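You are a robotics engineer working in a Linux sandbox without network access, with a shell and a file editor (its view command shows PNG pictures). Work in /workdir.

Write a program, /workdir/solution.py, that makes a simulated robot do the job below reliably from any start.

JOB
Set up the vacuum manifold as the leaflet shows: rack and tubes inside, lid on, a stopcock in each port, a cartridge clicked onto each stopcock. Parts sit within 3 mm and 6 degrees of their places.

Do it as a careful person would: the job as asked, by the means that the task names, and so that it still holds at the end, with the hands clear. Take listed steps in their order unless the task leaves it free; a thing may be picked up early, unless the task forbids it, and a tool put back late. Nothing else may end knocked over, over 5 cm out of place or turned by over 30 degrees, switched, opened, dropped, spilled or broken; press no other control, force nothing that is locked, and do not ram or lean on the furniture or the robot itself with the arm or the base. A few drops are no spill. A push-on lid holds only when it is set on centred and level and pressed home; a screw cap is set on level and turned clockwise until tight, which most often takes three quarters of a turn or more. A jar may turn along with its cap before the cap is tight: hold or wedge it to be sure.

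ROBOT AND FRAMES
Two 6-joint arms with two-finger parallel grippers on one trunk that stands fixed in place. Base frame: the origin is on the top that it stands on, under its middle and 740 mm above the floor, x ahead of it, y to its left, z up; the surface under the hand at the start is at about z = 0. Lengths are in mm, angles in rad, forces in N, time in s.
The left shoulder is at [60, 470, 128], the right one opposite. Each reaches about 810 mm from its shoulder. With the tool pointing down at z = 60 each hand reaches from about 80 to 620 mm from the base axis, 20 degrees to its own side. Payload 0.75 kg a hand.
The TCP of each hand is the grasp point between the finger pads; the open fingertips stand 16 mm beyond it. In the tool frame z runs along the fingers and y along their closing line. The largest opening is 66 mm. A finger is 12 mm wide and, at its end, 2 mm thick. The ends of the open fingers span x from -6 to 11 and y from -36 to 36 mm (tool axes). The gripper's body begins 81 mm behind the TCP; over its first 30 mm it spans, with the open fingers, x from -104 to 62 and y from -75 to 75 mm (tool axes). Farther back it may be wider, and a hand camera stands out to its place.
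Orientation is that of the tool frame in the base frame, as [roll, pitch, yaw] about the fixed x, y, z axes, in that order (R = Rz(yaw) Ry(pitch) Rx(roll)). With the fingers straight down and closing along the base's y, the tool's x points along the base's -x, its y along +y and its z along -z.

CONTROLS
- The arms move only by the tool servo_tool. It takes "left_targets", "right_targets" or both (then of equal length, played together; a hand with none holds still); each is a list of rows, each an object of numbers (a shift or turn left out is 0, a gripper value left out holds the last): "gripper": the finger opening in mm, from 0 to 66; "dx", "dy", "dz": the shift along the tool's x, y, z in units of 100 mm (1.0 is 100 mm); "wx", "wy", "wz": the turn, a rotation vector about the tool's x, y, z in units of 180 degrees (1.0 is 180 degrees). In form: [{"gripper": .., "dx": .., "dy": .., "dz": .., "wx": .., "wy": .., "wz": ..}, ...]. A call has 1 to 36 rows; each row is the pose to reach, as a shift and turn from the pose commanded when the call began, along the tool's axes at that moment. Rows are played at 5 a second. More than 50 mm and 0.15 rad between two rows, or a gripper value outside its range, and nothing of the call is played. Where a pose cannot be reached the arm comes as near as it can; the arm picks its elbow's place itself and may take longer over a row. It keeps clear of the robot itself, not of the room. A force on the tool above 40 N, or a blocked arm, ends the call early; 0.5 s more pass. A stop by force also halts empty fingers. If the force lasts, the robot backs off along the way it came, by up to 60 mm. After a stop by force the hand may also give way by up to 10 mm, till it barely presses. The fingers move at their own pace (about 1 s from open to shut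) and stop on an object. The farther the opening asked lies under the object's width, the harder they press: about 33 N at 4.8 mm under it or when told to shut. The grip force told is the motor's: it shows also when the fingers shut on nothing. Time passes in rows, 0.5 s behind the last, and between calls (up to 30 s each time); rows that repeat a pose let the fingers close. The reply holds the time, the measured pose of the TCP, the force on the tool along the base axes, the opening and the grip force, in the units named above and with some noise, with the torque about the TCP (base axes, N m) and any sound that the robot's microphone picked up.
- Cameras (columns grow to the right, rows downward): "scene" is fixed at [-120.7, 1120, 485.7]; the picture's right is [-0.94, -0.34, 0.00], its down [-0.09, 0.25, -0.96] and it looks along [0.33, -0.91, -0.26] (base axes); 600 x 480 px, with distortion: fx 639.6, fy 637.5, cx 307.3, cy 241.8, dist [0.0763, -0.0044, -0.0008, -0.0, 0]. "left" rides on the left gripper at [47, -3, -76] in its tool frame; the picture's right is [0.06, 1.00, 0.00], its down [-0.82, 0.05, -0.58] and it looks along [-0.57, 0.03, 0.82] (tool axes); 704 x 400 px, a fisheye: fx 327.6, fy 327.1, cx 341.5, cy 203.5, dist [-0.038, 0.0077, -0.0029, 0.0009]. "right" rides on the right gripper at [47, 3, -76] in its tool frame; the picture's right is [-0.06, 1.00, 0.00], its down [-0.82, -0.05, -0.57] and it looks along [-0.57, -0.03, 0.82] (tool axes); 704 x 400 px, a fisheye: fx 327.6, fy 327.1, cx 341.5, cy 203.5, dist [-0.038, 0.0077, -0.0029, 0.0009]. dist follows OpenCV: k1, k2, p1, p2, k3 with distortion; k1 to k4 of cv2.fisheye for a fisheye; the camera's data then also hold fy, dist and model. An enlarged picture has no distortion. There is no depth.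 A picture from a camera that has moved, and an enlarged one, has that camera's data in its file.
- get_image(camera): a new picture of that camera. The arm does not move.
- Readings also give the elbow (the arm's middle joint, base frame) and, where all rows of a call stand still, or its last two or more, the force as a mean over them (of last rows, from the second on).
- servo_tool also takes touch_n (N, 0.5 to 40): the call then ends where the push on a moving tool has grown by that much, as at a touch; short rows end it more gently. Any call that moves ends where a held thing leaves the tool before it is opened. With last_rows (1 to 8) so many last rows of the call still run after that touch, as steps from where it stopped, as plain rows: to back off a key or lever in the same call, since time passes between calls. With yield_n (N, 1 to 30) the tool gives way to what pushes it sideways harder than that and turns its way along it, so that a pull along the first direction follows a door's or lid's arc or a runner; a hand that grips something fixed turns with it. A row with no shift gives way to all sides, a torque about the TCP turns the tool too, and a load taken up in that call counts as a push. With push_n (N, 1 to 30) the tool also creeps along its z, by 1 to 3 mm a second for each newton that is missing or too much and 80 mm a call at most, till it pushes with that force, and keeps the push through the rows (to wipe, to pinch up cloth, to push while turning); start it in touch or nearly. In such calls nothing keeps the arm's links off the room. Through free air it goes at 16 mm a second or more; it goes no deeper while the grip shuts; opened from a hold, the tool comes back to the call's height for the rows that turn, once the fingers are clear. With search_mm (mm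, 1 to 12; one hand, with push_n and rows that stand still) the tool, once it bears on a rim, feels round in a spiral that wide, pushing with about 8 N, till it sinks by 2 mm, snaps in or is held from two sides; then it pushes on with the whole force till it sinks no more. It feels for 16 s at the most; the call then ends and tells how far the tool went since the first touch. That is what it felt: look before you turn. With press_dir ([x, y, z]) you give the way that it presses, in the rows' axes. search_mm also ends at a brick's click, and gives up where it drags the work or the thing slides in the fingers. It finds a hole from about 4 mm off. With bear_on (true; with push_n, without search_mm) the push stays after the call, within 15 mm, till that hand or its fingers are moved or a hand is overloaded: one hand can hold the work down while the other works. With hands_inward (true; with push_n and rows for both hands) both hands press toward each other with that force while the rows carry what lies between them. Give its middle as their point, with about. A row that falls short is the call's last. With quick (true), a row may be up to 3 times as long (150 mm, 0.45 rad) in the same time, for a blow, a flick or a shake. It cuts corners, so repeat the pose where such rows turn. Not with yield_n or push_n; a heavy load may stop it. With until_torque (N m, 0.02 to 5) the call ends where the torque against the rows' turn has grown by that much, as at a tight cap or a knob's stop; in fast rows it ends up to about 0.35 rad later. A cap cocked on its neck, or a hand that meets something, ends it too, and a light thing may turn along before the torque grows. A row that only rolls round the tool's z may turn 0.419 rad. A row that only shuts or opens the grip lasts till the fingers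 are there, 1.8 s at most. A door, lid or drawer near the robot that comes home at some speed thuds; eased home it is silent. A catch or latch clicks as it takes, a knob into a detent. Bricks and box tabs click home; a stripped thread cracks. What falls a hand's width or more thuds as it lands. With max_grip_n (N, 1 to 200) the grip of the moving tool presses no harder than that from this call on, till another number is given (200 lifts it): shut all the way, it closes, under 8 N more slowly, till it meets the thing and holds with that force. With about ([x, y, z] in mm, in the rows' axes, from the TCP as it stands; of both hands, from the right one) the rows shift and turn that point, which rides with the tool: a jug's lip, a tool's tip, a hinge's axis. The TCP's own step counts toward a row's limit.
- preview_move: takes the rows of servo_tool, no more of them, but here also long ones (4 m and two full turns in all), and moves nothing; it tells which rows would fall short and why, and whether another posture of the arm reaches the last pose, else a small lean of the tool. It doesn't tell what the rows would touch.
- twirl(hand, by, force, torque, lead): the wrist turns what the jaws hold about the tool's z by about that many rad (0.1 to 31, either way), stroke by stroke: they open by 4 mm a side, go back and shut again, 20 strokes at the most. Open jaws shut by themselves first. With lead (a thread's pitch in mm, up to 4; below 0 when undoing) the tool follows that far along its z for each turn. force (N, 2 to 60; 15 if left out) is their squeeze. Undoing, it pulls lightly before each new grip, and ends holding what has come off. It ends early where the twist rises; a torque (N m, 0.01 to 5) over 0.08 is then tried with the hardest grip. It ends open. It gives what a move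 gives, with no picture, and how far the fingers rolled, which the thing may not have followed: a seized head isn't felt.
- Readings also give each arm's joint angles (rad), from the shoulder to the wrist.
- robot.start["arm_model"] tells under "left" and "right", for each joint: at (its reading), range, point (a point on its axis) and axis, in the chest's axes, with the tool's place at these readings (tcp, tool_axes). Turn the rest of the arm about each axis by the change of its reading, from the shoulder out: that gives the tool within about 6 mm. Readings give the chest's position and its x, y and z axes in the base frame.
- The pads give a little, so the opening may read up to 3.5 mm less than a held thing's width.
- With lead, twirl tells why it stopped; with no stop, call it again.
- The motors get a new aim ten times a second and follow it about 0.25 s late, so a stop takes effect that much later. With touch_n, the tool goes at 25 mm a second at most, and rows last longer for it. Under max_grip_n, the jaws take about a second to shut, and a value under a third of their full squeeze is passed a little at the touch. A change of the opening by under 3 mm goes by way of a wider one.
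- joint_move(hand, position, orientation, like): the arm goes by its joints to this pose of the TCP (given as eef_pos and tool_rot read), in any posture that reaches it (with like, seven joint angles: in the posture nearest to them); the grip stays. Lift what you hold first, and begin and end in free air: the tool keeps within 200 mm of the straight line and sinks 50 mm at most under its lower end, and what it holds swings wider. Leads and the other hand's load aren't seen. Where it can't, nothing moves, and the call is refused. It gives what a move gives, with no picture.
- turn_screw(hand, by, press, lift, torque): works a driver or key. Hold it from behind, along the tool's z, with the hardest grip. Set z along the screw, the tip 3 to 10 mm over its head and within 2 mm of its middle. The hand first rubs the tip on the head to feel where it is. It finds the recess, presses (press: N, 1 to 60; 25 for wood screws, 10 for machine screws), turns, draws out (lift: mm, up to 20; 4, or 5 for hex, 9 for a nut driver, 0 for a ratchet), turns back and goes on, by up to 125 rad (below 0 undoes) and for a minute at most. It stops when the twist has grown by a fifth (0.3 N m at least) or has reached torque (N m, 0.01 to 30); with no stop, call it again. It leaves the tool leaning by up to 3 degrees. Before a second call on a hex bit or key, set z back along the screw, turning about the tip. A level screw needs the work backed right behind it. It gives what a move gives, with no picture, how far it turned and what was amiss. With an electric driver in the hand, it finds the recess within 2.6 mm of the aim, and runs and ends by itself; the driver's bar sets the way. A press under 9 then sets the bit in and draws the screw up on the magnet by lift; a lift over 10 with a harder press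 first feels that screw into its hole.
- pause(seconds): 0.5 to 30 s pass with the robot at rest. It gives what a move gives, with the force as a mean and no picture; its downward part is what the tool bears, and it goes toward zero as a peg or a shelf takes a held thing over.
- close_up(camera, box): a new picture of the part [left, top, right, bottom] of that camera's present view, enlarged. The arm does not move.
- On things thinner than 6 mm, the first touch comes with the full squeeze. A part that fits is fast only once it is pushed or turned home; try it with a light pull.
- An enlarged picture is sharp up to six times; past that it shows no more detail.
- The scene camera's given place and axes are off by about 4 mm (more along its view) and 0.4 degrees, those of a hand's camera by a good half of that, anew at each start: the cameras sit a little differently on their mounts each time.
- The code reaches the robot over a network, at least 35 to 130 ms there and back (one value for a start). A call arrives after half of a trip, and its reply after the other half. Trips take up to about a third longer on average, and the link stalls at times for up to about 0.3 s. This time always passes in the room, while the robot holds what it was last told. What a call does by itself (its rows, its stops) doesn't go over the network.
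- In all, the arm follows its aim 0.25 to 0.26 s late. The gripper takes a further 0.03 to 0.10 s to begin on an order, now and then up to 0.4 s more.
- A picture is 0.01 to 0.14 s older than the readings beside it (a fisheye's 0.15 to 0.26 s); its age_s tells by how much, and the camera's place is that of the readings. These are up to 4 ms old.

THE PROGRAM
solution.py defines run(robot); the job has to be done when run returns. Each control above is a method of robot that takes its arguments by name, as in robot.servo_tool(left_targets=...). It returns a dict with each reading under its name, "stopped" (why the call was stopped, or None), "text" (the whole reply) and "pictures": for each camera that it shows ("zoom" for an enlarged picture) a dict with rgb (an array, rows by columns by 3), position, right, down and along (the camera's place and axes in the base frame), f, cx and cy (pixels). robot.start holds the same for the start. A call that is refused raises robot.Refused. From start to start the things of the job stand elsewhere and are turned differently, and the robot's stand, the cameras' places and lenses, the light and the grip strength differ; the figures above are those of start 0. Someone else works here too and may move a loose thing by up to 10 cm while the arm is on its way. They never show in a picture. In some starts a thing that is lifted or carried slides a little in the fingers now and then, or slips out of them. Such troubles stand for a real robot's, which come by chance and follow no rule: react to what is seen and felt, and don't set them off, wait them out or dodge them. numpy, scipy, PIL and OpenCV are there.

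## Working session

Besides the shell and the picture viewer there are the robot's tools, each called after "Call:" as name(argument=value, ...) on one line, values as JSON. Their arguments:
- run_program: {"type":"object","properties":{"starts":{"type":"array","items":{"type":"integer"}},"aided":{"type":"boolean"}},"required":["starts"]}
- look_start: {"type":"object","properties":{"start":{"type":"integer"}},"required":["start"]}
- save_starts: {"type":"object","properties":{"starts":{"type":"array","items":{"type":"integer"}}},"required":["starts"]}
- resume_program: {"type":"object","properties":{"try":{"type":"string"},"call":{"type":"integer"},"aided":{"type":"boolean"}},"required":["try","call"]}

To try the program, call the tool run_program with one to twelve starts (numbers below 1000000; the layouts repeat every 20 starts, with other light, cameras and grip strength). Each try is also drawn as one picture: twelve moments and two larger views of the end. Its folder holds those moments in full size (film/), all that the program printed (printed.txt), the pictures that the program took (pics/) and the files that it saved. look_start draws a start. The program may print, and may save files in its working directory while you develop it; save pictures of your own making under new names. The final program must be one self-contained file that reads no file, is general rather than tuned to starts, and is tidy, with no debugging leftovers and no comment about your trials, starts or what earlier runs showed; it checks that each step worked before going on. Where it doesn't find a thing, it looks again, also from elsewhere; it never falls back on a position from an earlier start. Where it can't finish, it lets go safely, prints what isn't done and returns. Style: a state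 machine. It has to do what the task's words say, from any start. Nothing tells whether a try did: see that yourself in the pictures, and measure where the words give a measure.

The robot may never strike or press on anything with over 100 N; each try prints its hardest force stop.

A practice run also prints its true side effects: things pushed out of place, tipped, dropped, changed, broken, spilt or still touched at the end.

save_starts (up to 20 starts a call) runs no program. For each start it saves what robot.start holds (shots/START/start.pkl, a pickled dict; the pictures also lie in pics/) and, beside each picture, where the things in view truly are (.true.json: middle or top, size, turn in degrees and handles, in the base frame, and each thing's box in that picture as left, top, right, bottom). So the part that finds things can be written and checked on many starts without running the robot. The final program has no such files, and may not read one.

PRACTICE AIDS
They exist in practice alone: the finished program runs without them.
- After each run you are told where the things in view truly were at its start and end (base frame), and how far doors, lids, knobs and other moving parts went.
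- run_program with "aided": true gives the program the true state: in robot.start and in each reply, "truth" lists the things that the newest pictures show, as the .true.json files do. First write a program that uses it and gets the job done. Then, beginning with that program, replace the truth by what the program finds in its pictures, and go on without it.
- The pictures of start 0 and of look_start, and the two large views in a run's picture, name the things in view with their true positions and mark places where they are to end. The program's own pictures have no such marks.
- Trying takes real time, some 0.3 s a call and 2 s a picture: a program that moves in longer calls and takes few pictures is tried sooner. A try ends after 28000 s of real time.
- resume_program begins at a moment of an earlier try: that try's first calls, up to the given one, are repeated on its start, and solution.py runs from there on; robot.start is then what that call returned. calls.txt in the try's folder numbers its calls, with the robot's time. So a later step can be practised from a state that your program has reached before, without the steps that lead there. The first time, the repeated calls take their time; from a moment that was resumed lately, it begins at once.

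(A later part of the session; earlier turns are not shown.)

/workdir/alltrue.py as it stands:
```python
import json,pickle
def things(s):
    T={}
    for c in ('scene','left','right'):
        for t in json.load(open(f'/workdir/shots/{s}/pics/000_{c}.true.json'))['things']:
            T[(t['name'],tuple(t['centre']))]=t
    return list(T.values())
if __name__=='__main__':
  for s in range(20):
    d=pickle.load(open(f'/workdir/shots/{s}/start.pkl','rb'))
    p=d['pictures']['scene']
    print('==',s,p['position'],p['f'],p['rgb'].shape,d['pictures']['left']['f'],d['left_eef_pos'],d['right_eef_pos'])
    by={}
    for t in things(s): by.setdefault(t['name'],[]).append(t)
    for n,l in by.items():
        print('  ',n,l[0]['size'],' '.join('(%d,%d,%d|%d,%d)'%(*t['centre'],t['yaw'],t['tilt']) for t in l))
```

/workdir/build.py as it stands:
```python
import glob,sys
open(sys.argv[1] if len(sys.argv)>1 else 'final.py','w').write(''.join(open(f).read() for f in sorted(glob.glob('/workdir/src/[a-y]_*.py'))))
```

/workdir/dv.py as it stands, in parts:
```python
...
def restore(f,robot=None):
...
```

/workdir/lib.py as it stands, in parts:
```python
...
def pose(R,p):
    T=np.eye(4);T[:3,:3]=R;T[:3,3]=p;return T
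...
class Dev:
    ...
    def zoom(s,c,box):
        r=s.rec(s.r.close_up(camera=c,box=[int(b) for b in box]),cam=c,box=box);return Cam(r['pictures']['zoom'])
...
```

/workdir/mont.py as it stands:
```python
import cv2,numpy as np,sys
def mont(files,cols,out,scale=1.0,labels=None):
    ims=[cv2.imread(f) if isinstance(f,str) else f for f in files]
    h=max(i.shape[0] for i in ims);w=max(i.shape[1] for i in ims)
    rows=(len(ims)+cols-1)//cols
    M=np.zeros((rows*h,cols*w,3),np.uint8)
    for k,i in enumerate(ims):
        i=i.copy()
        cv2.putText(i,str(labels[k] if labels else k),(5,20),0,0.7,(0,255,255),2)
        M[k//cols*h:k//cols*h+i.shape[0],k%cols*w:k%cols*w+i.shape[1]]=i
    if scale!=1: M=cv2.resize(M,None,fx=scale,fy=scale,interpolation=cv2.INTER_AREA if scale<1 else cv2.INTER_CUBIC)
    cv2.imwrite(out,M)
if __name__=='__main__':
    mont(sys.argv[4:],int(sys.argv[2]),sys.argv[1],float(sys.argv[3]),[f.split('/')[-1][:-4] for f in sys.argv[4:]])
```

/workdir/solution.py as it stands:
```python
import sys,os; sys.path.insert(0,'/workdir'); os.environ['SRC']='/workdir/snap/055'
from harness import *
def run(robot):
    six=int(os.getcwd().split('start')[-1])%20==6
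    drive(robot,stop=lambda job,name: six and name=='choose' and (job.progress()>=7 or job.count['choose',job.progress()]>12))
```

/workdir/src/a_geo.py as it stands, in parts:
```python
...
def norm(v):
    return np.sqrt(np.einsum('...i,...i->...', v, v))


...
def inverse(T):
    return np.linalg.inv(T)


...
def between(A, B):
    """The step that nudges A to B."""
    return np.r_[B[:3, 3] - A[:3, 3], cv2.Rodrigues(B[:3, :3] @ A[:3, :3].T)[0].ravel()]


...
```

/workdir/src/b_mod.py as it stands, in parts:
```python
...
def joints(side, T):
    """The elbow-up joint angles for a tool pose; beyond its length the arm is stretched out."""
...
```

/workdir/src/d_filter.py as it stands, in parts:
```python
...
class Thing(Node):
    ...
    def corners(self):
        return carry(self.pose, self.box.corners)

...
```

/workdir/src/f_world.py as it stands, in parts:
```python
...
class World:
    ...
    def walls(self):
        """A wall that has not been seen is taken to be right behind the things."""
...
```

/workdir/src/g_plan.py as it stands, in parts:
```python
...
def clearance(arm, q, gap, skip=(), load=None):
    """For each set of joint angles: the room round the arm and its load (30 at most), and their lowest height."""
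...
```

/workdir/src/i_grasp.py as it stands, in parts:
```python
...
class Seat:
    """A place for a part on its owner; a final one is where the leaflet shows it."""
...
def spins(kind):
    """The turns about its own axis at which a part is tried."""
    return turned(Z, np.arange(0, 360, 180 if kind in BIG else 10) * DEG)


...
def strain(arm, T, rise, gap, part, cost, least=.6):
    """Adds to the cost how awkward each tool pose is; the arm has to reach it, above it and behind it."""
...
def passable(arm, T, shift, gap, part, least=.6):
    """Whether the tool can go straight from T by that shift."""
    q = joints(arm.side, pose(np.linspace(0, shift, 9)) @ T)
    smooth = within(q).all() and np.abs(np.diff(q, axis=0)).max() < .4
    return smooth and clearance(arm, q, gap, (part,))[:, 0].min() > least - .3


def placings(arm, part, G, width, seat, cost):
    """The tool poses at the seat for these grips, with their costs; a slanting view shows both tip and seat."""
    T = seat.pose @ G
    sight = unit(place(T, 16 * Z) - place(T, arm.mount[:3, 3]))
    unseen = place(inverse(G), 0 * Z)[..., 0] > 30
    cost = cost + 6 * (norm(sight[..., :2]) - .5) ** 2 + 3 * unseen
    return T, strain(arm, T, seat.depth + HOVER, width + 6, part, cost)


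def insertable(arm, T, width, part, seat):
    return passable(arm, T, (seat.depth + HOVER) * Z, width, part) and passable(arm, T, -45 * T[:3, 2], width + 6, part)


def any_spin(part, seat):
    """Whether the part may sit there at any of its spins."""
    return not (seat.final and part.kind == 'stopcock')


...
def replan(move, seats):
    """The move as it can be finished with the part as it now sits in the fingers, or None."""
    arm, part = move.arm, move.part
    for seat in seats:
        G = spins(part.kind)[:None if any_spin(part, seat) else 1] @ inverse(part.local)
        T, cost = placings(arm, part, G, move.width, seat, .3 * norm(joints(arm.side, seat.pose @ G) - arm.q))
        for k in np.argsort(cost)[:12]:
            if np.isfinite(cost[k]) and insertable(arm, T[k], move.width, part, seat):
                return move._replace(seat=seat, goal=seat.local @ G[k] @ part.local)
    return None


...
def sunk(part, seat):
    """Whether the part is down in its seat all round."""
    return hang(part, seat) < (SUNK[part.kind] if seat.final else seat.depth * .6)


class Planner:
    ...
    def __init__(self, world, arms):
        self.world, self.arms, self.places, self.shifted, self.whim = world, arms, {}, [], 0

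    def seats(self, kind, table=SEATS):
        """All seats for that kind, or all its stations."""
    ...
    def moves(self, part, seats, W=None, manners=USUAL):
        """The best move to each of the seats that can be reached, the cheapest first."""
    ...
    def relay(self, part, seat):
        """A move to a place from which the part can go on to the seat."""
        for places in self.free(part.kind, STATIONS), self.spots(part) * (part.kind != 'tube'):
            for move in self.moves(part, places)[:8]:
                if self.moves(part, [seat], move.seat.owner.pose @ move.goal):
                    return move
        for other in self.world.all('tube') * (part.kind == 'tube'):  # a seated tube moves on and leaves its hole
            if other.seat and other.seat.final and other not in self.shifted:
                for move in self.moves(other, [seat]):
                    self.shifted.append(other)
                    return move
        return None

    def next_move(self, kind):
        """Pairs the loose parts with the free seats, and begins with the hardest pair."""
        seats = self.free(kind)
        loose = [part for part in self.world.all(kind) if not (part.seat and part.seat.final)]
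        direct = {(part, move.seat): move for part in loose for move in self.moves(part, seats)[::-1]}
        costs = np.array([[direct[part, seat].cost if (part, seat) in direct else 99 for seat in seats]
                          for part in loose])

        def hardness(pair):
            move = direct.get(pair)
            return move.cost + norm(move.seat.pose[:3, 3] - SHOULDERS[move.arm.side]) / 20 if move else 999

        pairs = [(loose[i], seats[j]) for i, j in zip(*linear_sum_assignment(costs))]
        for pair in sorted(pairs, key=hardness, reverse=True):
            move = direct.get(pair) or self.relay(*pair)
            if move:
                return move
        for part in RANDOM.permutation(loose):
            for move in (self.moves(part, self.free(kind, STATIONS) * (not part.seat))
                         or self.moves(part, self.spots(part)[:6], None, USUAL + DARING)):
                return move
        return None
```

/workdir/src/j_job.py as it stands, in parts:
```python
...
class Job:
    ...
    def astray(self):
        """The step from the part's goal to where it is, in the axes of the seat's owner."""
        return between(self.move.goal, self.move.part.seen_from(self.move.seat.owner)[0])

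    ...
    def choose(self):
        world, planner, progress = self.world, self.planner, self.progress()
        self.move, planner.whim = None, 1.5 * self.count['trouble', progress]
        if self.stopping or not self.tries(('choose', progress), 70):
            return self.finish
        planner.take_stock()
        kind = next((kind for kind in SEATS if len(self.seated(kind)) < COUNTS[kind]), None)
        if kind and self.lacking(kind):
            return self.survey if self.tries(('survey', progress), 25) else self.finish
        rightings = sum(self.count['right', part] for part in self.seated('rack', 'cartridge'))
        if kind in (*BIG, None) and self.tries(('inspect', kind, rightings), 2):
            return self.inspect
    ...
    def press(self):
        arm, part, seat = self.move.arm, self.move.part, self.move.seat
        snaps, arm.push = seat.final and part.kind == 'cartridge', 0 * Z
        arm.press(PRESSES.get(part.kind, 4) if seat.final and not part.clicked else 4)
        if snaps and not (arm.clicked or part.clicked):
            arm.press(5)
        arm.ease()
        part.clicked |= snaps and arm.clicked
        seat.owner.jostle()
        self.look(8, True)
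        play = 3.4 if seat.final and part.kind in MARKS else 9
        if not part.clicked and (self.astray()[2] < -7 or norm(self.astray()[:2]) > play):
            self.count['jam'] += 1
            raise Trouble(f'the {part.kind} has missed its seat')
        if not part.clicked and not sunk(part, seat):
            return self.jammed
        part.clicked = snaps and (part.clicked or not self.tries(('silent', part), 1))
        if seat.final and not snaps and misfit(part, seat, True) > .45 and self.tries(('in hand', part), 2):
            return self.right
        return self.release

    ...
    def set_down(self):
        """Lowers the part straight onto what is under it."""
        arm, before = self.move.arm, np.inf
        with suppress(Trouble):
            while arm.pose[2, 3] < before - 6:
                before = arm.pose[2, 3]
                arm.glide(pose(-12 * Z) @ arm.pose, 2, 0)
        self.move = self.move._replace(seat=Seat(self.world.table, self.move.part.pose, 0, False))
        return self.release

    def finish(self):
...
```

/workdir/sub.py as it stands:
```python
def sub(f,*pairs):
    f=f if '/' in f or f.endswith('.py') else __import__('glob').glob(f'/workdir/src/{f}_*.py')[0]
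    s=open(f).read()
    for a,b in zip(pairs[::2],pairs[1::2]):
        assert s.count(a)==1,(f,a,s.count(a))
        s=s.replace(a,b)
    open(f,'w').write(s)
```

Call:
run_program(starts=[226,229], aided=true)

```text
start 226: the program ran to its end; ended at 783 s after 368 calls; force stops 0; side effects: none; picture: runs/055_start226/film.png
truly, at the start (base frame, mm): vacuum tank middle [484.0, -46.0, 61.0], turned 101.0 degrees; collection rack middle [302.0, 215.0, 52.0], turned -89.0 degrees; collection tube middle [416.0, 278.0, 49.0], turned -89.0 degrees; collection tube middle [417.0, 216.0, 49.0], turned -89.0 degrees; collection tube middle [418.0, 154.0, 49.0], turned -89.0 degrees; collection tube middle [501.0, 279.0, 49.0], turned -89.0 degrees; collection tube middle [502.0, 217.0, 49.0], turned -89.0 degrees; collection tube middle [503.0, 155.0, 49.0], turned -89.0 degrees; manifold lid middle [328.0, -335.0, 24.0], turned 93.0 degrees; stopcock middle [361.0, -151.0, 19.0], turned -26.0 degrees; stopcock middle [226.0, -312.0, 19.0], turned 136.0 degrees; stopcock middle [467.0, -519.0, 19.0], turned 177.0 degrees; stopcock middle [195.0, -265.0, 19.0], turned -150.0 degrees; stopcock middle [502.0, -538.0, 19.0], turned 3.0 degrees; stopcock middle [563.0, -460.0, 19.0], turned -105.0 degrees; extraction cartridge middle [322.0, -122.0, 9.0], turned -176.0 degrees
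truly, at the end (base frame, mm): vacuum tank middle [484.0, -46.0, 61.0], turned 101.0 degrees; collection rack middle [476.0, -50.0, 63.0], turned 101.0 degrees; collection tube middle [461.0, 30.0, 64.0], turned 171.0 degrees; collection tube middle [471.0, -28.0, 64.0], turned 0.0 degrees; collection tube middle [466.0, 0.0, 64.0], turned -47.0 degrees; collection tube middle [481.0, -72.0, 64.0], turned -180.0 degrees; collection tube middle [485.0, -102.0, 64.0], turned -59.0 degrees; collection tube middle [492.0, -131.0, 64.0], turned 31.0 degrees; manifold lid middle [328.0, -335.0, 24.0], turned 93.0 degrees; stopcock middle [361.0, -151.0, 19.0], turned -26.0 degrees; stopcock middle [226.0, -312.0, 19.0], turned 136.0 degrees; stopcock middle [467.0, -519.0, 19.0], turned 177.0 degrees; stopcock middle [195.0, -265.0, 19.0], turned -150.0 degrees; stopcock middle [502.0, -538.0, 19.0], turned 3.0 degrees; stopcock middle [563.0, -460.0, 19.0], turned -105.0 degrees; extraction cartridge middle [322.0, -122.0, 9.0], turned -176.0 degrees
cpu 51 [1, 6, 0, 0, 0] troubles 1

start 229: the program ran to its end; ended at 1440 s after 693 calls; force stops 0; side effects: none; picture: runs/055_start229/film.png
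truly, at the start (base frame, mm): vacuum tank middle [240.0, -11.0, 61.0], turned -67.0 degrees; collection rack middle [198.0, 261.0, 52.0], turned -89.0 degrees; collection tube middle [312.0, 324.0, 49.0], turned -89.0 degrees; collection tube middle [313.0, 262.0, 49.0], turned -89.0 degrees; collection tube middle [314.0, 200.0, 49.0], turned -89.0 degrees; collection tube middle [397.0, 325.0, 49.0], turned -89.0 degrees; collection tube middle [398.0, 263.0, 49.0], turned -89.0 degrees; collection tube middle [399.0, 201.0, 49.0], turned -89.0 degrees; manifold lid middle [195.0, -280.0, 24.0], turned -90.0 degrees; stopcock middle [546.0, -285.0, 19.0], turned -16.0 degrees; stopcock middle [466.0, -465.0, 19.0], turned -73.0 degrees; stopcock middle [358.0, 12.0, 19.0], turned -1.0 degrees; stopcock middle [432.0, -175.0, 9.0], turned -77.0 degrees; stopcock middle [274.0, -282.0, 23.0], turned 64.0 degrees; stopcock middle [367.0, -72.0, 19.0], turned -144.0 degrees; extraction cartridge middle [277.0, -237.0, 12.0], turned 145.0 degrees
truly, at the end (base frame, mm): vacuum tank middle [240.0, -11.0, 61.0], turned -67.0 degrees; collection rack middle [249.0, -8.0, 63.0], turned -67.0 degrees; collection tube middle [258.0, -27.0, 64.0], turned -157.0 degrees; collection tube middle [240.0, 13.0, 64.0], turned -157.0 degrees; collection tube middle [229.0, 39.0, 64.0], turned -157.0 degrees; collection tube middle [217.0, 67.0, 64.0], turned -157.0 degrees; collection tube middle [270.0, -55.0, 64.0], turned -173.0 degrees; collection tube middle [282.0, -83.0, 64.0], turned -175.0 degrees; manifold lid middle [249.0, -6.0, 134.0], turned -67.0 degrees; stopcock middle [266.0, -56.0, 151.0], turned -67.0 degrees; stopcock middle [254.0, -28.0, 151.0],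 turned -68.0 degrees; stopcock middle [213.0, 68.0, 151.0], turned -68.0 degrees; stopcock middle [237.0, 12.0, 151.0], turned -66.0 degrees; stopcock middle [226.0, 40.0, 151.0], turned -67.0 degrees; stopcock middle [278.0, -84.0, 151.0], turned -67.0 degrees; extraction cartridge middle [281.0, -81.0, 198.0], turned 2.0 degrees
cpu 113 [1, 6, 1, 6, 6] troubles 1
```

```bash
cd /workdir; grep -n '!!\|Traceback' runs/055_*/log.txt; grep '==' runs/055_start226/log.txt | cut -c1-140; grep -v "TEXT.*head pan" runs/055_start226/log.txt | grep -n -B14 -A8 '!!' | cut -c1-200;  grep -v "TEXT.*head pan" runs/055_start229/log.txt | grep -n -B14 -A8 '!!' | cut -c1-200
```

```text
runs/055_start226/log.txt:141:!! grasp: the fingers did not get round the tube
runs/055_start229/log.txt:174:!! the stopcock did not go in
runs/055_start229/log.txt:204:!! grasp: the fingers missed the stopcock
c56 p25 125s choose == rack at (307.9 213.4 51.4) left cost 2.3 tilt 0 seat (230.5 -9.9 0.5) RELAY 
c73 p30 161s choose == rack at (227.8 -9.2 49.0) right cost 7.2 tilt 28 seat (0.0 0.0 14.5) 
c110 p42 236s choose == tube at (421.4 275.6 49.0) left cost 9.8 tilt 45 seat (22.0 0.0 4.0) 
c134 p49 289s choose == tube at (483.1 -72.1 63.7) right cost 10.8 tilt 30 seat (-82.0 0.0 4.0) 
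c158 p56 341s choose == tube at (506.7 152.2 48.9) left cost 10.8 tilt 45 seat (22.0 0.0 4.0) 
c182 p63 395s choose == tube at (483.4 -75.1 64.2) right cost 5.2 tilt 15 seat (82.0 0.0 4.0) 
c208 p70 454s choose == tube at (506.4 275.6 48.8) left cost 10.8 tilt 45 seat (22.0 0.0 4.0) 
c233 p77 511s choose == tube at (422.0 151.9 49.8) right cost 13.8 tilt 45 seat (52.0 0.0 4.0) 
c257 p84 564s choose == tube at (506.9 214.2 49.1) left cost 2.3 tilt 0 seat (19.0 -62.0 4.0) RELAY 
c281 p91 610s choose == tube at (422.1 152.3 49.4) right cost 11.8 tilt 45 seat (52.0 0.0 4.0) 
c305 p98 657s choose == tube at (422.3 151.4 49.5) right cost 11.9 tilt 45 seat (52.0 0.0 4.0) 
c313 p100 672s choose == tube at (422.1 151.2 49.5) right cost 11.9 tilt 45 seat (52.0 0.0 4.0) 
c337 p107 718s choose == tube at (421.2 213.0 49.7) left cost 5.5 tilt 30 seat (-22.0 0.0 4.0) 
127-c281 p91 610s choose == tube at (422.1 152.3 49.4) right cost 11.8 tilt 45 seat (52.0 0.0 4.0) 
128-c281 p91 623s approach (0.3 -4.6 69.5)(-0.1 -0.1 0.2) gap 25.9 tube+9 tube+8 tT+9
129-c286 p92 626s close_in (-0.6 1.9 26.6)(0.0 -0.4 0.3) gap 25.9 tube+9
130-c288 p93 631s grasp (-1.8 -1.1 -0.6)(0.6 -0.4 -0.4) gap 14.7 
131-c290 p93 635s lift (-3.0 -1.1 -0.9)(0.5 -0.7 -0.3) gap 14.7 tube*+9 tube+9
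132-c292 p94 637s carry (-1.7 -2.2 51.9)(-0.0 0.2 -0.0) tube*+9 tube+8 tT+10
133-c294 p95 639s align (-1.8 -1.2 39.8)(-0.2 0.4 0.1) tube*+10 tube+9 tT+10
134-c296 p96 649s insert (0.1 1.2 0.8)(0.5 0.1 -0.1) 
135-c299 p96 652s press (-0.7 -0.6 0.4)(0.4 0.2 -0.1) tube*+9 tT+9
136-c302 p97 657s release (1.1 0.8 1.1)(0.5 -0.2 -0.1) 
137-c304 p97 657s check (0.2 0.1 0.6)(0.4 0.1 -0.1) tube+9 tT+9 tube+10
138-c305 p98 657s choose == tube at (422.3 151.4 49.5) right cost 11.9 tilt 45 seat (52.0 0.0 4.0) 
139-c305 p98 662s approach (0.8 -1.1 69.1)(0.1 0.1 -0.1) gap 26.4 tube+9 tube+9 tT+9
140-c309 p99 665s close_in (1.6 0.7 25.4)(-0.0 0.1 0.3) gap 26.4 tube+9 tube+10
141:!! grasp: the fingers did not get round the tube
142-c311 p100 669s grasp (6.0 -1.1 6.1)(0.2 0.1 -0.0) gap 26.4 
143-c312 p100 672s recover 
144-c313 p100 672s search 
145-c313 p100 672s choose == tube at (422.1 151.2 49.5) right cost 11.9 tilt 45 seat (52.0 0.0 4.0) 
146-c313 p100 678s approach (-0.8 -1.0 70.9)(0.1 -0.1 -0.2) gap 26.0 tube+9 tube+9 tT+9
147-c318 p101 681s close_in (-2.8 -0.3 26.2)(-0.0 -0.2 0.1) gap 26.0 tube+10 tT+9
148-c320 p102 686s grasp (0.3 -0.8 0.5)(0.4 -0.1 -0.3) gap 14.4 
149-c322 p102 690s lift (-1.1 -0.9 0.9)(0.5 -0.2 -0.3) gap 14.4 tube*+10 tube+8
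160-c342 p114 713s align (0.7 0.5 20.8)(0.1 0.2 -0.2) stopc*+8 lid+8
161-c344 p115 720s insert (-1.1 0.1 3.2)(0.4 0.2 0.1) 
162-c346 p115 724s press (-0.3 -0.2 -1.2)(0.1 -0.0 -0.0) stopc*+7 lid+9
163-c349 p116 729s release (-1.8 -0.4 -1.2)(-0.1 0.1 0.0) 
164-c351 p116 729s check (-0.3 -0.4 -1.1)(0.2 0.1 -1.0) stopc+8 lid+9
165-c352 p117 729s choose == stopcock at (363.7 -75.4 20.0) right cost 3.4 tilt 15 seat (82.0 0.0 18.8) 
166-c352 p117 739s approach (-1.3 -1.7 69.2)(0.9 -0.9 -0.2) gap 21.9 stopc+8 tank+6
167-c356 p118 741s close_in (-0.6 -1.2 25.9)(-0.0 -0.3 0.1) gap 21.9 stopc+8
168-c358 p119 746s grasp (-0.1 -0.1 -0.1)(0.1 0.1 0.1) gap 10.8 
169-c360 p119 751s lift (-1.0 0.2 -0.1)(-0.7 0.1 -0.8) gap 10.8 stopc*+8 tank+7
170-c362 p120 761s carry (-2.0 -1.4 28.1)(-0.2 0.1 0.5) stopc*+8 lid+10 stopc+8
171-c365 p121 763s align (0.6 1.6 20.3)(0.3 -0.1 0.0) stopc*+9 lid+10 stopc+8
172-c367 p122 773s insert (-1.2 1.3 10.0)(1.3 0.7 0.2) 
173-c371 p122 776s press (-0.9 2.7 10.2)(1.5 0.8 0.3) stopc*+9 stopc+8 lid+10
174:!! the stopcock did not go in
175-c374 p123 776s jammed 
176-c374 p123 779s align (0.4 0.4 19.5)(-0.1 -0.1 0.2) stopc*+8 stopc+8 lid+10
177-c376 p124 786s insert (-0.3 0.3 0.7)(0.0 -0.2 -0.1) 
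178-c378 p124 790s press (0.1 0.6 -0.5)(0.1 -0.1 -0.2) stopc*+8 stopc+6 lid+9
179-c381 p125 795s release (-0.4 -0.2 -0.7)(-0.0 -0.0 -0.2) 
180-c383 p125 795s check (0.3 0.1 -0.7)(-0.2 -0.4 0.0) stopc+7 stopc+8 lid+10
181-c384 p126 795s choose == stopcock at (354.9 10.8 18.2) left cost 3.0 tilt 15 seat (-82.0 0.0 18.8) 
182-c384 p126 808s approach (2.0 0.7 70.1)(0.1 -0.3 -0.6) gap 22.6 stopc+8 cartr+9 tank+10
--
190-c401 p131 831s choose == stopcock at (355.5 11.8 18.4) left cost 3.0 tilt 0 seat (-82.0 0.0 18.8) 
191-c401 p131 841s approach (-2.1 -1.5 70.0)(0.0 -0.6 -0.2) gap 21.8 stopc+8 cartr+9
192-c405 p132 844s close_in (-0.9 -0.3 24.2)(0.1 0.1 -0.2) gap 21.8 stopc+7
193-c407 p133 848s grasp (-0.3 0.1 -0.1)(-0.2 -0.0 -0.0) gap 11.2 
194-c409 p133 853s lift (-0.6 0.4 1.4)(-0.5 0.8 0.5) gap 11.2 stopc*+7
195-c411 p134 859s carry (-0.0 1.3 30.6)(-0.1 -0.3 -0.3) stopc*+7 lid+8 tank+7
196-c413 p135 862s align (-0.9 0.8 19.3)(0.0 0.1 -0.3) stopc*+7 lid+7 tank+7
197-c415 p136 869s insert (-0.2 -0.7 1.3)(-0.0 -0.0 -0.1) 
198-c417 p136 872s press (0.2 -0.2 -2.5)(0.1 0.3 -0.3) stopc*+7 lid+7 tank+8
199-c420 p137 879s release (-0.1 -0.8 -2.4)(0.0 0.2 -0.1) 
200-c422 p137 879s check (-0.1 -0.1 -2.5)(0.7 0.4 -0.8) stopc+8 lid+7 tank+6 stopc+9
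201-c423 p138 879s choose == stopcock at (426.4 -184.7 16.0) right cost 10.7 tilt 90 seat (153.8 -79.9 9.5) RELAY 
202-c423 p138 895s approach (3.8 -5.3 74.3)(3.3 2.9 2.1) gap 13.1 stopc+9
203-c428 p139 898s close_in (-0.2 -0.7 24.6)(0.4 0.5 -0.0) gap 13.1 stopc+9
204:!! grasp: the fingers missed the stopcock
205-c430 p140 903s grasp (-3.4 -0.5 5.4)(-0.2 -0.8 -0.3) gap 0.0 
206-c432 p140 907s recover 
207-c434 p140 907s search 
208-c434 p140 907s choose == stopcock at (427.6 -177.9 9.8) right cost 14.5 tilt 75 seat (100.9 -37.7 9.5) RELAY 
209-c434 p140 918s approach (-0.4 -2.5 72.5)(-31.0 2.8 7.7) gap 65.9 stopc+9
210-c438 p141 918s choose == stopcock at (430.7 -180.5 10.9) right cost 19.0 tilt 75 seat (446.2 -58.7 9.5) RELAY 
211-c438 p141 927s approach (1.3 1.3 68.2)(-0.5 -0.3 -0.6) gap 25.7 stopc+8
212-c442 p142 930s close_in (-0.5 -0.9 24.4)(-0.0 0.1 -0.1) gap 25.7 stopc+8
```

```bash
cd /workdir && for r in runs/055_start226 runs/055_start229; do ls -l --time-style=full-iso $r/st | awk '{print $7,$9}' | sort | awk 'NR==2||NR%100==0{print} END{print}'; ls -l --time-style=full-iso $r | awk '{print $7,$9}'; echo; done; ls -ld --time-style=full-iso runs/054_*/st runs/054_*; uptime
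```

```text
21:54:21.971491456 c0000.pkl
21:58:13.663501228 p032.pkl
22:02:53.251513020 p062.pkl
22:07:26.483677992 c0286.pkl
22:10:59.067533511 end.pkl
 
00:00:00.000000000 calls.txt
22:11:27.247534700 film
00:00:00.000000000 film.png
22:10:59.055533511 log.txt
22:10:58.794032328 pics
22:10:59.067533511 printed.txt
21:54:20.939616287 solution.py
22:10:59.063533511 st
21:56:51.625549726 world.pkl

21:54:21.980584932 c0000.pkl
21:58:49.543502741 c0088.pkl
22:03:00.763513337 c0185.pkl
22:06:45.204435846 c0277.pkl
22:11:43.247535375 c0374.pkl
22:16:26.271547312 c0470.pkl
22:21:25.796272674 c0565.pkl
22:28:19.043577376 c0667.pkl
22:30:11.143784862 end.pkl
 
00:00:00.000000000 calls.txt
22:31:09.547584567 film
00:00:00.000000000 film.png
22:30:11.139582104 log.txt
22:30:06.794653681 pics
22:30:11.143784862 printed.txt
21:54:20.828202747 solution.py
22:30:11.139582104 st
21:56:54.261364091 world.pkl

drwxr-xr-x 3 agent agent  4096 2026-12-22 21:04:06.299364259 +0000 runs/054_start220
drwxr-xr-x 2 agent agent 20480 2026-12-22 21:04:06.387364263 +0000 runs/054_start220/st
drwxr-xr-x 3 agent agent  4096 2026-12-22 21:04:07.651364317 +0000 runs/054_start221
drwxr-xr-x 2 agent agent  4096 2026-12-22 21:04:07.667364317 +0000 runs/054_start221/st
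drwxr-xr-x 3 agent agent  4096 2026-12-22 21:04:07.979364330 +0000 runs/054_start223
drwxr-xr-x 2 agent agent 20480 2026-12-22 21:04:08.115364336 +0000 runs/054_start223/st
drwxr-xr-x 3 agent agent  4096 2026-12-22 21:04:06.119364252 +0000 runs/054_start224
drwxr-xr-x 2 agent agent 20480 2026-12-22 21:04:06.259364258 +0000 runs/054_start224/st
drwxr-xr-x 3 agent agent  4096 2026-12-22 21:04:07.715364319 +0000 runs/054_start225
drwxr-xr-x 2 agent agent 12288 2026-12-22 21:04:07.731364320 +0000 runs/054_start225/st
drwxr-xr-x 3 agent agent  4096 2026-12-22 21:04:06.643364274 +0000 runs/054_start226
drwxr-xr-x 2 agent agent 20480 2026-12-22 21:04:06.683364276 +0000 runs/054_start226/st
drwxr-xr-x 3 agent agent  4096 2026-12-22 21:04:06.755364279 +0000 runs/054_start227
drwxr-xr-x 2 agent agent 12288 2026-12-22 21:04:06.779364280 +0000 runs/054_start227/st
drwxr-xr-x 3 agent agent  4096 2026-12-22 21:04:07.963364330 +0000 runs/054_start228
drwxr-xr-x 2 agent agent 12288 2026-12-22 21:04:07.979364330 +0000 runs/054_start228/st
drwxr-xr-x 3 agent agent  4096 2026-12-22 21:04:06.823364282 +0000 runs/054_start229
drwxr-xr-x 2 agent agent 16384 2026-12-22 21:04:06.867364283 +0000 runs/054_start229/st
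drwxr-xr-x 3 agent agent  4096 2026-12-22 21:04:06.259364258 +0000 runs/054_start238
drwxr-xr-x 2 agent agent 16384 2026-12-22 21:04:06.299364259 +0000 runs/054_start238/st
 22:32:03 up  1:35,  0 users,  load average: 0.16, 0.06, 0.06
```

```bash
cd /workdir && for r in runs/033_* runs/034_* runs/032_*; do echo $r $(ls -l --time-style=full-iso $r/st 2>/dev/null| awk 'NR>1{print $6"T"$7}' | sort | sed -n '1p;$p' | cut -c6-19) $(ls $r/st 2>/dev/null| wc -l); done; nproc; python - <<'E'
import os,glob,re
for r in ['runs/055_start229']:
    f=sorted(glob.glob(r+'/pics/*zoom.png'));print(len(f))
    c=sorted((os.path.getmtime(x),os.path.basename(x)) for x in glob.glob(r+'/st/*.pkl'))
    for a,b in list(zip(c,c[1:]))[100:130]: print(a[1],b[1],round(b[0]-a[0],1))
E
```

```text
runs/033_start106 12-22T05:29:30 12-22T06:33:51 1010
runs/033_start109 12-22T05:29:31 12-22T06:32:56 820
runs/033_start110 12-22T05:29:55 12-22T06:19:01 731
runs/033_start111 12-22T05:29:57 12-22T06:24:47 759
runs/033_start112 12-22T05:29:57 12-22T06:32:16 825
runs/033_start113 12-22T05:29:29 12-22T06:21:42 716
runs/033_start114 12-22T05:29:57 12-22T06:16:41 666
runs/033_start115 12-22T05:29:28 12-22T06:18:11 686
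runs/034_start116 12-22T06:47:26 12-22T07:23:53 537
runs/034_start117 12-22T06:47:29 12-22T07:42:58 940
runs/034_start118 12-22T06:46:50 12-22T07:15:40 503
runs/034_start119 12-22T06:46:50 12-22T07:31:58 795
runs/034_start120 12-22T06:46:46 12-22T07:25:02 625
runs/034_start121 12-22T06:47:26 12-22T07:28:53 701
runs/034_start122 12-22T06:46:50 12-22T07:27:54 671
runs/034_start123 12-22T06:47:21 12-22T07:27:10 651
runs/032_start100 12-22T03:54:24 12-22T04:12:23 228
runs/032_start101 12-22T03:54:51 12-22T04:27:41 428
runs/032_start102 12-22T03:54:24 12-22T04:13:16 254
runs/032_start103 12-22T03:54:24 12-22T04:29:40 423
runs/032_start104 12-22T03:54:24 12-22T04:29:27 417
runs/032_start105 12-22T03:54:51 12-22T04:17:19 282
runs/032_start107 12-22T03:54:48 12-22T04:20:52 313
runs/032_start108 12-22T03:54:50 12-22T04:32:58 492
2
217
p034.pkl c0091.pkl 0.4
c0091.pkl c0093.pkl 5.1
c0093.pkl t035.pkl 1.7
t035.pkl p035.pkl 0.0
p035.pkl c0094.pkl 1.6
c0094.pkl t036.pkl 7.4
t036.pkl p036.pkl 0.0
p036.pkl c0098.pkl 1.4
c0098.pkl t037.pkl 4.2
t037.pkl p037.pkl 0.0
p037.pkl c0100.pkl 0.2
c0100.pkl c0102.pkl 4.6
c0102.pkl t038.pkl 7.6
t038.pkl p038.pkl 0.0
p038.pkl c0104.pkl 0.2
c0104.pkl t039.pkl 7.0
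t039.pkl p039.pkl 0.0
p039.pkl c0106.pkl 0.3
c0106.pkl t040.pkl 5.2
t040.pkl p040.pkl 0.0
p040.pkl c0108.pkl 0.4
c0108.pkl c0111.pkl 13.4
c0111.pkl t041.pkl 6.2
t041.pkl p041.pkl 0.0
p041.pkl c0114.pkl 0.3
c0114.pkl c0116.pkl 4.6
c0116.pkl t042.pkl 1.8
t042.pkl p042.pkl 0.0
p042.pkl c0117.pkl 1.1
c0117.pkl t043.pkl 6.7
```

```bash
cd /workdir && cat > q3.py <<'E'
from dv import *
job,name,n=restore('runs/055_start226/st/c0292.pkl');print(name)
m=job.move;arm,part,seat=m.arm,m.part,m.seat
print('seat',seat.pose[:3,3],[(t.kind,t.pose[:3,3]) for t in job.world.things if t.kind in BIG],job.world.walls()[0].corners[0])
def show(G):
    T=seat.pose@G;q=joints(arm.side,T);ab=joints(arm.side,pose((seat.depth+HOVER)*Z)@T);be=joints(arm.side,T@pose(-45*Z))
    room=clearance(arm,q,m.width+6,(part,))[:,0]
    mg=lambda q:np.minimum(q-LOWEST,HIGHEST-q)
    for i in range(len(G)):
        if min(mg(q[i]).min(),mg(ab[i]).min(),mg(be[i]).min())>-.1: print(i,round(room[i],1),[ (int(mg(x[i]).argmin()),round(mg(x[i]).min(),3)) for x in (q,ab,be)],insertable(arm,T[i],m.width,part,seat))
print('actual');show(spins('tube')@inverse(part.local))
print('nominal');show(spins('tube')@m.grip)
print(between(inverse(m.grip),part.local))
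E
OMP_NUM_THREADS=1 python q3.py
```

```text
carry
seat [ 489.6  -103.79   18.56] [('tube tray', array([402.57, 213.58,  -0.05])), ('parts tray', array([ 397.3 , -332.86,   -0.09])), ('rack', array([479.6 , -52.75,  14.65])), ('tank', array([477.67, -50.2 ,  -0.16])), ('leaflet', array([582.77, -55.17,   0.02])), ('lid', array([ 329.53, -337.39,    2.  ]))] [  790. -2000.     0.]
actual
0 -8.3 [(1, np.float64(0.632)), (1, np.float64(0.698)), (1, np.float64(0.715))] False
1 -5.8 [(4, np.float64(0.546)), (4, np.float64(0.685)), (4, np.float64(0.619))] False
2 -2.7 [(4, np.float64(0.377)), (4, np.float64(0.526)), (4, np.float64(0.443))] False
3 -6.2 [(4, np.float64(0.219)), (4, np.float64(0.386)), (4, np.float64(0.277))] False
4 -8.6 [(4, np.float64(0.094)), (4, np.float64(0.287)), (4, np.float64(0.146))] False
5 -9.3 [(4, np.float64(0.052)), (4, np.float64(0.257)), (4, np.float64(0.102))] False
6 -9.3 [(4, np.float64(0.123)), (4, np.float64(0.308)), (4, np.float64(0.176))] False
7 -8.9 [(4, np.float64(0.26)), (4, np.float64(0.421)), (4, np.float64(0.32))] False
8 -6.7 [(4, np.float64(0.422)), (4, np.float64(0.567)), (4, np.float64(0.49))] False
9 -3.4 [(4, np.float64(0.592)), (4, np.float64(0.73)), (4, np.float64(0.668))] False
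10 -1.5 [(1, np.float64(0.613)), (1, np.float64(0.677)), (1, np.float64(0.69))] False
11 -0.4 [(1, np.float64(0.53)), (1, np.float64(0.583)), (1, np.float64(0.585))] False
12 -3.6 [(1, np.float64(0.432)), (1, np.float64(0.469)), (1, np.float64(0.461))] False
13 -7.7 [(1, np.float64(0.312)), (2, np.float64(0.196)), (2, np.float64(0.291))] False
33 -9.1 [(1, np.float64(0.346)), (2, np.float64(0.282)), (1, np.float64(0.345))] False
34 -9.8 [(1, np.float64(0.459)), (1, np.float64(0.5)), (1, np.float64(0.496))] False
35 -9.8 [(1, np.float64(0.552)), (1, np.float64(0.609)), (1, np.float64(0.615))] False
nominal
0 -6.9 [(1, np.float64(0.631)), (1, np.float64(0.696)), (1, np.float64(0.712))] False
1 -5.0 [(4, np.float64(0.557)), (4, np.float64(0.694)), (4, np.float64(0.631))] False
2 -2.1 [(4, np.float64(0.386)), (4, np.float64(0.532)), (4, np.float64(0.452))] False
3 -5.3 [(4, np.float64(0.224)), (4, np.float64(0.388)), (4, np.float64(0.282))] False
4 -7.0 [(4, np.float64(0.092)), (4, np.float64(0.282)), (4, np.float64(0.143))] False
5 -7.2 [(4, np.float64(0.04)), (4, np.float64(0.245)), (4, np.float64(0.089))] False
6 -7.2 [(4, np.float64(0.107)), (4, np.float64(0.293)), (4, np.float64(0.159))] False
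7 -7.1 [(4, np.float64(0.246)), (4, np.float64(0.406)), (4, np.float64(0.305))] False
8 -5.9 [(4, np.float64(0.41)), (4, np.float64(0.553)), (4, np.float64(0.477))] False
9 -3.0 [(4, np.float64(0.582)), (4, np.float64(0.717)), (4, np.float64(0.656))] False
10 1.0 [(1, np.float64(0.62)), (1, np.float64(0.685)), (1, np.float64(0.699))] True
11 1.6 [(1, np.float64(0.537)), (1, np.float64(0.591)), (1, np.float64(0.594))] True
12 -3.2 [(1, np.float64(0.439)), (1, np.float64(0.477)), (1, np.float64(0.469))] False
13 -6.6 [(1, np.float64(0.32)), (2, np.float64(0.211)), (1, np.float64(0.307))] False
33 -7.2 [(1, np.float64(0.338)), (2, np.float64(0.257)), (1, np.float64(0.333))] False
34 -7.2 [(1, np.float64(0.454)), (1, np.float64(0.494)), (1, np.float64(0.488))] False
35 -7.2 [(1, np.float64(0.55)), (1, np.float64(0.605)), (1, np.float64(0.61))] False
[-2.98 -1.05 -0.88  0.01 -0.01 -0.01]
```

```bash
cd /workdir && cp -r src src_bak4 && python - <<'E'
from sub import sub
sub('i','''def placings(arm, part, G, width, seat, cost):''','''def placings(arm, part, G, width, seat, cost, least=.6):''')
sub('i','''    return T, strain(arm, T, seat.depth + HOVER, width + 6, part, cost)
''','''    return T, strain(arm, T, seat.depth + HOVER, width + 6, part, cost, least)
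''')
sub('i','''def insertable(arm, T, width, part, seat):
    return passable(arm, T, (seat.depth + HOVER) * Z, width, part) and passable(arm, T, -45 * T[:3, 2], width + 6, part)
''','''def insertable(arm, T, width, part, seat, least=.6):
    return (passable(arm, T, (seat.depth + HOVER) * Z, width, part, least)
            and passable(arm, T, -45 * T[:3, 2], width + 6, part, least))
''')
sub('i','''    """The move as it can be finished with the part as it now sits in the fingers, or None."""
    arm, part = move.arm, move.part
    for seat in seats:
        G = spins(part.kind)[:None if any_spin(part, seat) else 1] @ inverse(part.local)
        T, cost = placings(arm, part, G, move.width, seat, .3 * norm(joints(arm.side, seat.pose @ G) - arm.q))
        for k in np.argsort(cost)[:12]:
            if np.isfinite(cost[k]) and insertable(arm, T[k], move.width, part, seat):
''','''    """The move as it can be finished with the part as it now sits in the fingers, or None; its own seat may be snug."""
    arm, part = move.arm, move.part
    for seat, least in itertools.product(seats, (.6, -1.5)):
        if least < 0 and seat is not move.seat:
            continue
        G = spins(part.kind)[:None if any_spin(part, seat) else 1] @ inverse(part.local)
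        T, cost = placings(arm, part, G, move.width, seat, .3 * norm(joints(arm.side, seat.pose @ G) - arm.q), least)
        for k in np.argsort(cost)[:12]:
            if np.isfinite(cost[k]) and insertable(arm, T[k], move.width, part, seat, least):
''')
sub('i','''self.whim = world, arms, {}, [], 0''','''self.whim = world, arms, {}, Counter(), 0''')
sub('i','''        for other in self.world.all('tube') * (part.kind == 'tube'):  # a seated tube moves on and leaves its hole
            if other.seat and other.seat.final and other not in self.shifted:
                for move in self.moves(other, [seat]):
                    self.shifted.append(other)
                    return move
''','''        tubes = self.world.all('tube') if part.kind == 'tube' and part.seat else []
        for other in sorted(tubes, key=lambda tube: self.shifted[tube]):  # a seated tube moves on and leaves its hole
            if other.seat and other.seat.final and self.shifted[other] < 3:
                for move in self.moves(other, [seat]):
                    self.shifted[other] += 1
                    return move
''')
sub('j','''        self.move, planner.whim = None, 1.5 * self.count['trouble', progress]
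''','''        self.move = None
        planner.whim = 1.5 * self.count['trouble', progress] + .3 * max(self.count['choose', progress] - 8, 0)
''')
sub('j','''        play = 3.4 if seat.final and part.kind in MARKS else 9
''','''        play = min(3.4 + self.count['jam'], 6.5) if seat.final and part.kind in MARKS else 9
''')
sub('j','''        """Lowers the part straight onto what is under it."""
        arm, before = self.move.arm, np.inf
''','''        """Lowers the part straight onto what is under it, which may be its seat."""
        arm, part, before = self.move.arm, self.move.part, np.inf
''')
sub('j','''        self.move = self.move._replace(seat=Seat(self.world.table, self.move.part.pose, 0, False))
        return self.release
''','''        if norm(self.astray()[:2]) > 6.5 or not sunk(part, self.move.seat):
            self.move = self.move._replace(seat=Seat(self.world.table, part.pose, 0, False))
        return self.release
''')
E
diff -r src src_bak4 | grep -c '^[<>]'; awk 'length>120' src/*.py
cat >> q3.py <<'E'
print('replan ->',replan(m,[m.seat]).seat is m.seat)
E
OMP_NUM_THREADS=1 python q3.py | tail -1
(OMP_NUM_THREADS=1 timeout 100 python dry.py v 6 0 9 & (OMP_NUM_THREADS=1 timeout 60 python dry2.py 6 2 5;OMP_NUM_THREADS=1 timeout 60 python dry3.py 6 0 1 2 3 4 ); wait)
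```

```text
40
replan -> True
6 2 [484.89 -48.75] OK 7 Tl11@-73 Tr15@29>sh Tl11@-73 Tr9@-132>sh Tl11@-73 Tl9@-30 Tr12@-103 Tl6@-0
6 OK 22 Rl2>tb Rr7 Tl10 Tr11>sh Tr24>sh Tr18>sh Tl10 Tr6>sh Tl10 Tr10 Tl5 Tl5 Lr3 Sr4 Sr4 Sr4 Sr3 Sr3 Sr3 cr9 cr10 cr5 cr7 cr5 cr11>tb cr6
6 3 [492.3  -56.89] OK 16 Tr10@-36 Tl2>st Tr7@-79>sh Tr4@-108>sh Tr3@-79>sh Tr10@-36 Tl2>st Tr17@-138>sh Tr13@-36>sh Tr17@-138>sh Tr10@-108 Tl2>st Tr14@23>sh Tr13@-36>sh Tr14@23>sh Tr10@-108 Tl2>st Tr11@-36 Tl6@-6
6 4 [481.52 -47.36] OK 5 Tl10@-68 Tr5@-126>sh Tl10@-68 Tr11@-97 Tl6@-25 Tl6@4 Tl7@34
6 6 OK 1 tl6>st Tr10@-98
0 0 OK 3 tl6>tb tl6>tb tl11@68
1 1 OK 2 tr17>tb tr6>tb tl5>st Tl3@-25
2 2 OK 2 tl6>tb tl5>st Tl3@-72
0 OK 16 Rl2 Tl3 Tl3 Tl2 Tl2 Tl2 Tl2 Lr3 sr8 Sr3 Sr3 Sl3 Sr3 Sl3 cr19 cr11 cr9 cr9 cr8 cr7
Traceback (most recent call last):
  File "/workdir/dry.py", line 51, in wrapped
    try: return state()
                ~~~~~^^
  File "/workdir/src/j_job.py", line 93, in survey
    self.hands.survey()
    ~~~~~~~~~~~~~~~~~^^
  File "/workdir/src/h_eye.py", line 84, in survey
    self.scan(arm)
    ~~~~~~~~~^^^^^
  File "/workdir/src/h_eye.py", line 97, in scan
    self.world.discover(picture)
    ~~~~~~~~~~~~~~~~~~~^^^^^^^^^
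  File "/workdir/src/f_world.py", line 205, in discover
    back, free = inverse(picture.arm.lens.pose), picture.free
                         ^^^^^^^^^^^
AttributeError: 'NoneType' object has no attribute 'arm'

3 3 OK 3 tr6>tb tr9>tb tl5>st Tl2@74
4 4 OK 1 tl6>st Tl2@-4
```

```bash
cd /workdir && python - <<'E'
from sub import sub
sub('i','''                    return move
        tubes = self.world.all('tube') if part.kind == 'tube' and part.seat else []
        for other in sorted(tubes, key=lambda tube: self.shifted[tube]):  # a seated tube moves on and leaves its hole
            if other.seat and other.seat.final and self.shifted[other] < 3:
''','''                    return move
        return None

    def shift(self, part, seat, most):
        """A move of a seated tube to the seat, which leaves its own hole to the part; each goes that often at most."""
        tubes = self.world.all('tube') if part.kind == 'tube' and part.seat else []
        for other in sorted(tubes, key=lambda tube: self.shifted[tube]):
            if other.seat and other.seat.final and self.shifted[other] < most:
''')
sub('i','''        pairs = [(loose[i], seats[j]) for i, j in zip(*linear_sum_assignment(costs))]
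        for pair in sorted(pairs, key=hardness, reverse=True):
            move = direct.get(pair) or self.relay(*pair)
            if move:
                return move
''','''        pairs = sorted(((loose[i], seats[j]) for i, j in zip(*linear_sum_assignment(costs))), key=hardness, reverse=True)
        for pair in pairs:
            move = direct.get(pair) or self.relay(*pair) or self.shift(*pair, 1)
            if move:
                return move
        for pair in pairs:
            move = self.shift(*pair, 3)
            if move:
                return move
''')
sub('i','''        pairs = sorted(((loose[i], seats[j]) for i, j in zip(*linear_sum_assignment(costs))), key=hardness, reverse=True)
''','''        pairs = [(loose[i], seats[j]) for i, j in zip(*linear_sum_assignment(costs))]
        pairs.sort(key=hardness, reverse=True)
''')
E
awk 'length>120' src/*.py; diff src/i_grasp.py src_bak4/i_grasp.py | tail -50
(OMP_NUM_THREADS=1 timeout 100 python dry.py v 6 1 & (OMP_NUM_THREADS=1 timeout 60 python dry2.py 6 2 5;OMP_NUM_THREADS=1 timeout 60 python dry3.py 6 0 1 ); wait)
```

```text
> def insertable(arm, T, width, part, seat):
>     return passable(arm, T, (seat.depth + HOVER) * Z, width, part) and passable(arm, T, -45 * T[:3, 2], width + 6, part)
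152c151
<     """The move as it can be finished with the part as it now sits in the fingers, or None; its own seat may be snug."""
---
>     """The move as it can be finished with the part as it now sits in the fingers, or None."""
154,156c153
<     for seat, least in itertools.product(seats, (.6, -1.5)):
<         if least < 0 and seat is not move.seat:
<             continue
---
>     for seat in seats:
158c155
<         T, cost = placings(arm, part, G, move.width, seat, .3 * norm(joints(arm.side, seat.pose @ G) - arm.q), least)
---
>         T, cost = placings(arm, part, G, move.width, seat, .3 * norm(joints(arm.side, seat.pose @ G) - arm.q))
160c157
<             if np.isfinite(cost[k]) and insertable(arm, T[k], move.width, part, seat, least):
---
>             if np.isfinite(cost[k]) and insertable(arm, T[k], move.width, part, seat):
199c196
<         self.world, self.arms, self.places, self.shifted, self.whim = world, arms, {}, Counter(), 0
---
>         self.world, self.arms, self.places, self.shifted, self.whim = world, arms, {}, [], 0
258,264c255,256
<         return None
< 
<     def shift(self, part, seat, most):
<         """A move of a seated tube to the seat, which leaves its own hole to the part; each goes that often at most."""
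<         tubes = self.world.all('tube') if part.kind == 'tube' and part.seat else []
<         for other in sorted(tubes, key=lambda tube: self.shifted[tube]):
<             if other.seat and other.seat.final and self.shifted[other] < most:
---
>         for other in self.world.all('tube') * (part.kind == 'tube'):  # a seated tube moves on and leaves its hole
>             if other.seat and other.seat.final and other not in self.shifted:
266c258
<                     self.shifted[other] += 1
---
>                     self.shifted.append(other)
283,289c275,276
<         pairs.sort(key=hardness, reverse=True)
<         for pair in pairs:
<             move = direct.get(pair) or self.relay(*pair) or self.shift(*pair, 1)
<             if move:
<                 return move
<         for pair in pairs:
<             move = self.shift(*pair, 3)
---
>         for pair in sorted(pairs, key=hardness, reverse=True):
>             move = direct.get(pair) or self.relay(*pair)
6 2 [484.89 -48.75] OK 6 Tl11@-73 Tr15@29>sh Tl11@-73 Tr9@-132>sh Tl11@-73 Tl9@-30 Tr12@-103 Tl6@-0
6 3 [492.3  -56.89] OK 11 Tr10@-36 Tl2>st Tr7@-79>sh Tr10@-36 Tl2>st Tr17@-138>sh Tr10@-108 Tl2>st Tr14@23>sh Tr10@-108 Tl2>st Tr11@-36 Tl6@-6
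6 OK 21 Rl2>tb Rr7 Tl10 Tr11>sh Tl10 Tr6>sh Tl10 Tr10 Tl5 Tl5 Lr3 Sr4 Sr4 Sr4 Sr3 Sr3 Sr3 cr9 cr10 cr5 cr7 cr5 cr11>tb cr6
6 4 [481.52 -47.36] OK 5 Tl10@-68 Tr5@-126>sh Tl10@-68 Tr11@-97 Tl6@-25 Tl6@4 Tl7@34
6 6 OK 1 tl6>st Tr10@-98
0 0 OK 3 tl6>tb tl6>tb tl11@68
1 1 OK 2 tr17>tb tr6>tb tl5>st Tl3@-25
1 OK 20 Rl3 Tl5 Tl3 Tl3 Tl2 Tl2 Tl2 Lr3 Sr3 Sr3 Sl3 Sr3 Sl4 Sr3 cr7 cl9 cr5 cr6 cr7 cr13>tb cr6
```

```bash
cd /workdir && rm -rf snap/056 && cp -r src snap/056 && python build.py solution.py && cp solution.py sol_056.py && python -c "
import ast;s=open('solution.py').read();ast.parse(s);print(len(s.splitlines()));import solution;print(solution.run)" && head -30 solution.py && grep -n "open(\|pickle\|/workdir\|truth" solution.py
```

```text
2232
<function run at 0x7fbd428580e0>
"""Sets up the vacuum manifold: rack, tubes, lid, stopcocks, cartridges, in that order.

Things are found by fitting the edges of simple solid models to hand-camera close-ups. One Kalman
filter holds their poses together with the arms' joint errors and the cameras' mounting errors.
A state machine (class Job) takes each part through look, grasp, carry, align, insert and check.
Lengths are in mm, angles in rad, forces in N.
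"""
import itertools
from collections import Counter, namedtuple
from contextlib import suppress
from functools import lru_cache

import cv2
import numpy as np
from scipy.optimize import linear_sum_assignment
from scipy.sparse.csgraph import dijkstra

DEG = np.pi / 180
X, Y, Z = np.eye(3)
CROSS = np.cross(np.eye(3), np.eye(3)[:, None]).reshape(3, 9)
RANDOM = np.random.default_rng(0)


class Trouble(Exception):
    """A step did not work."""


# ---------------------------------------------------------------- poses (single or stacked)

def norm(v):
```

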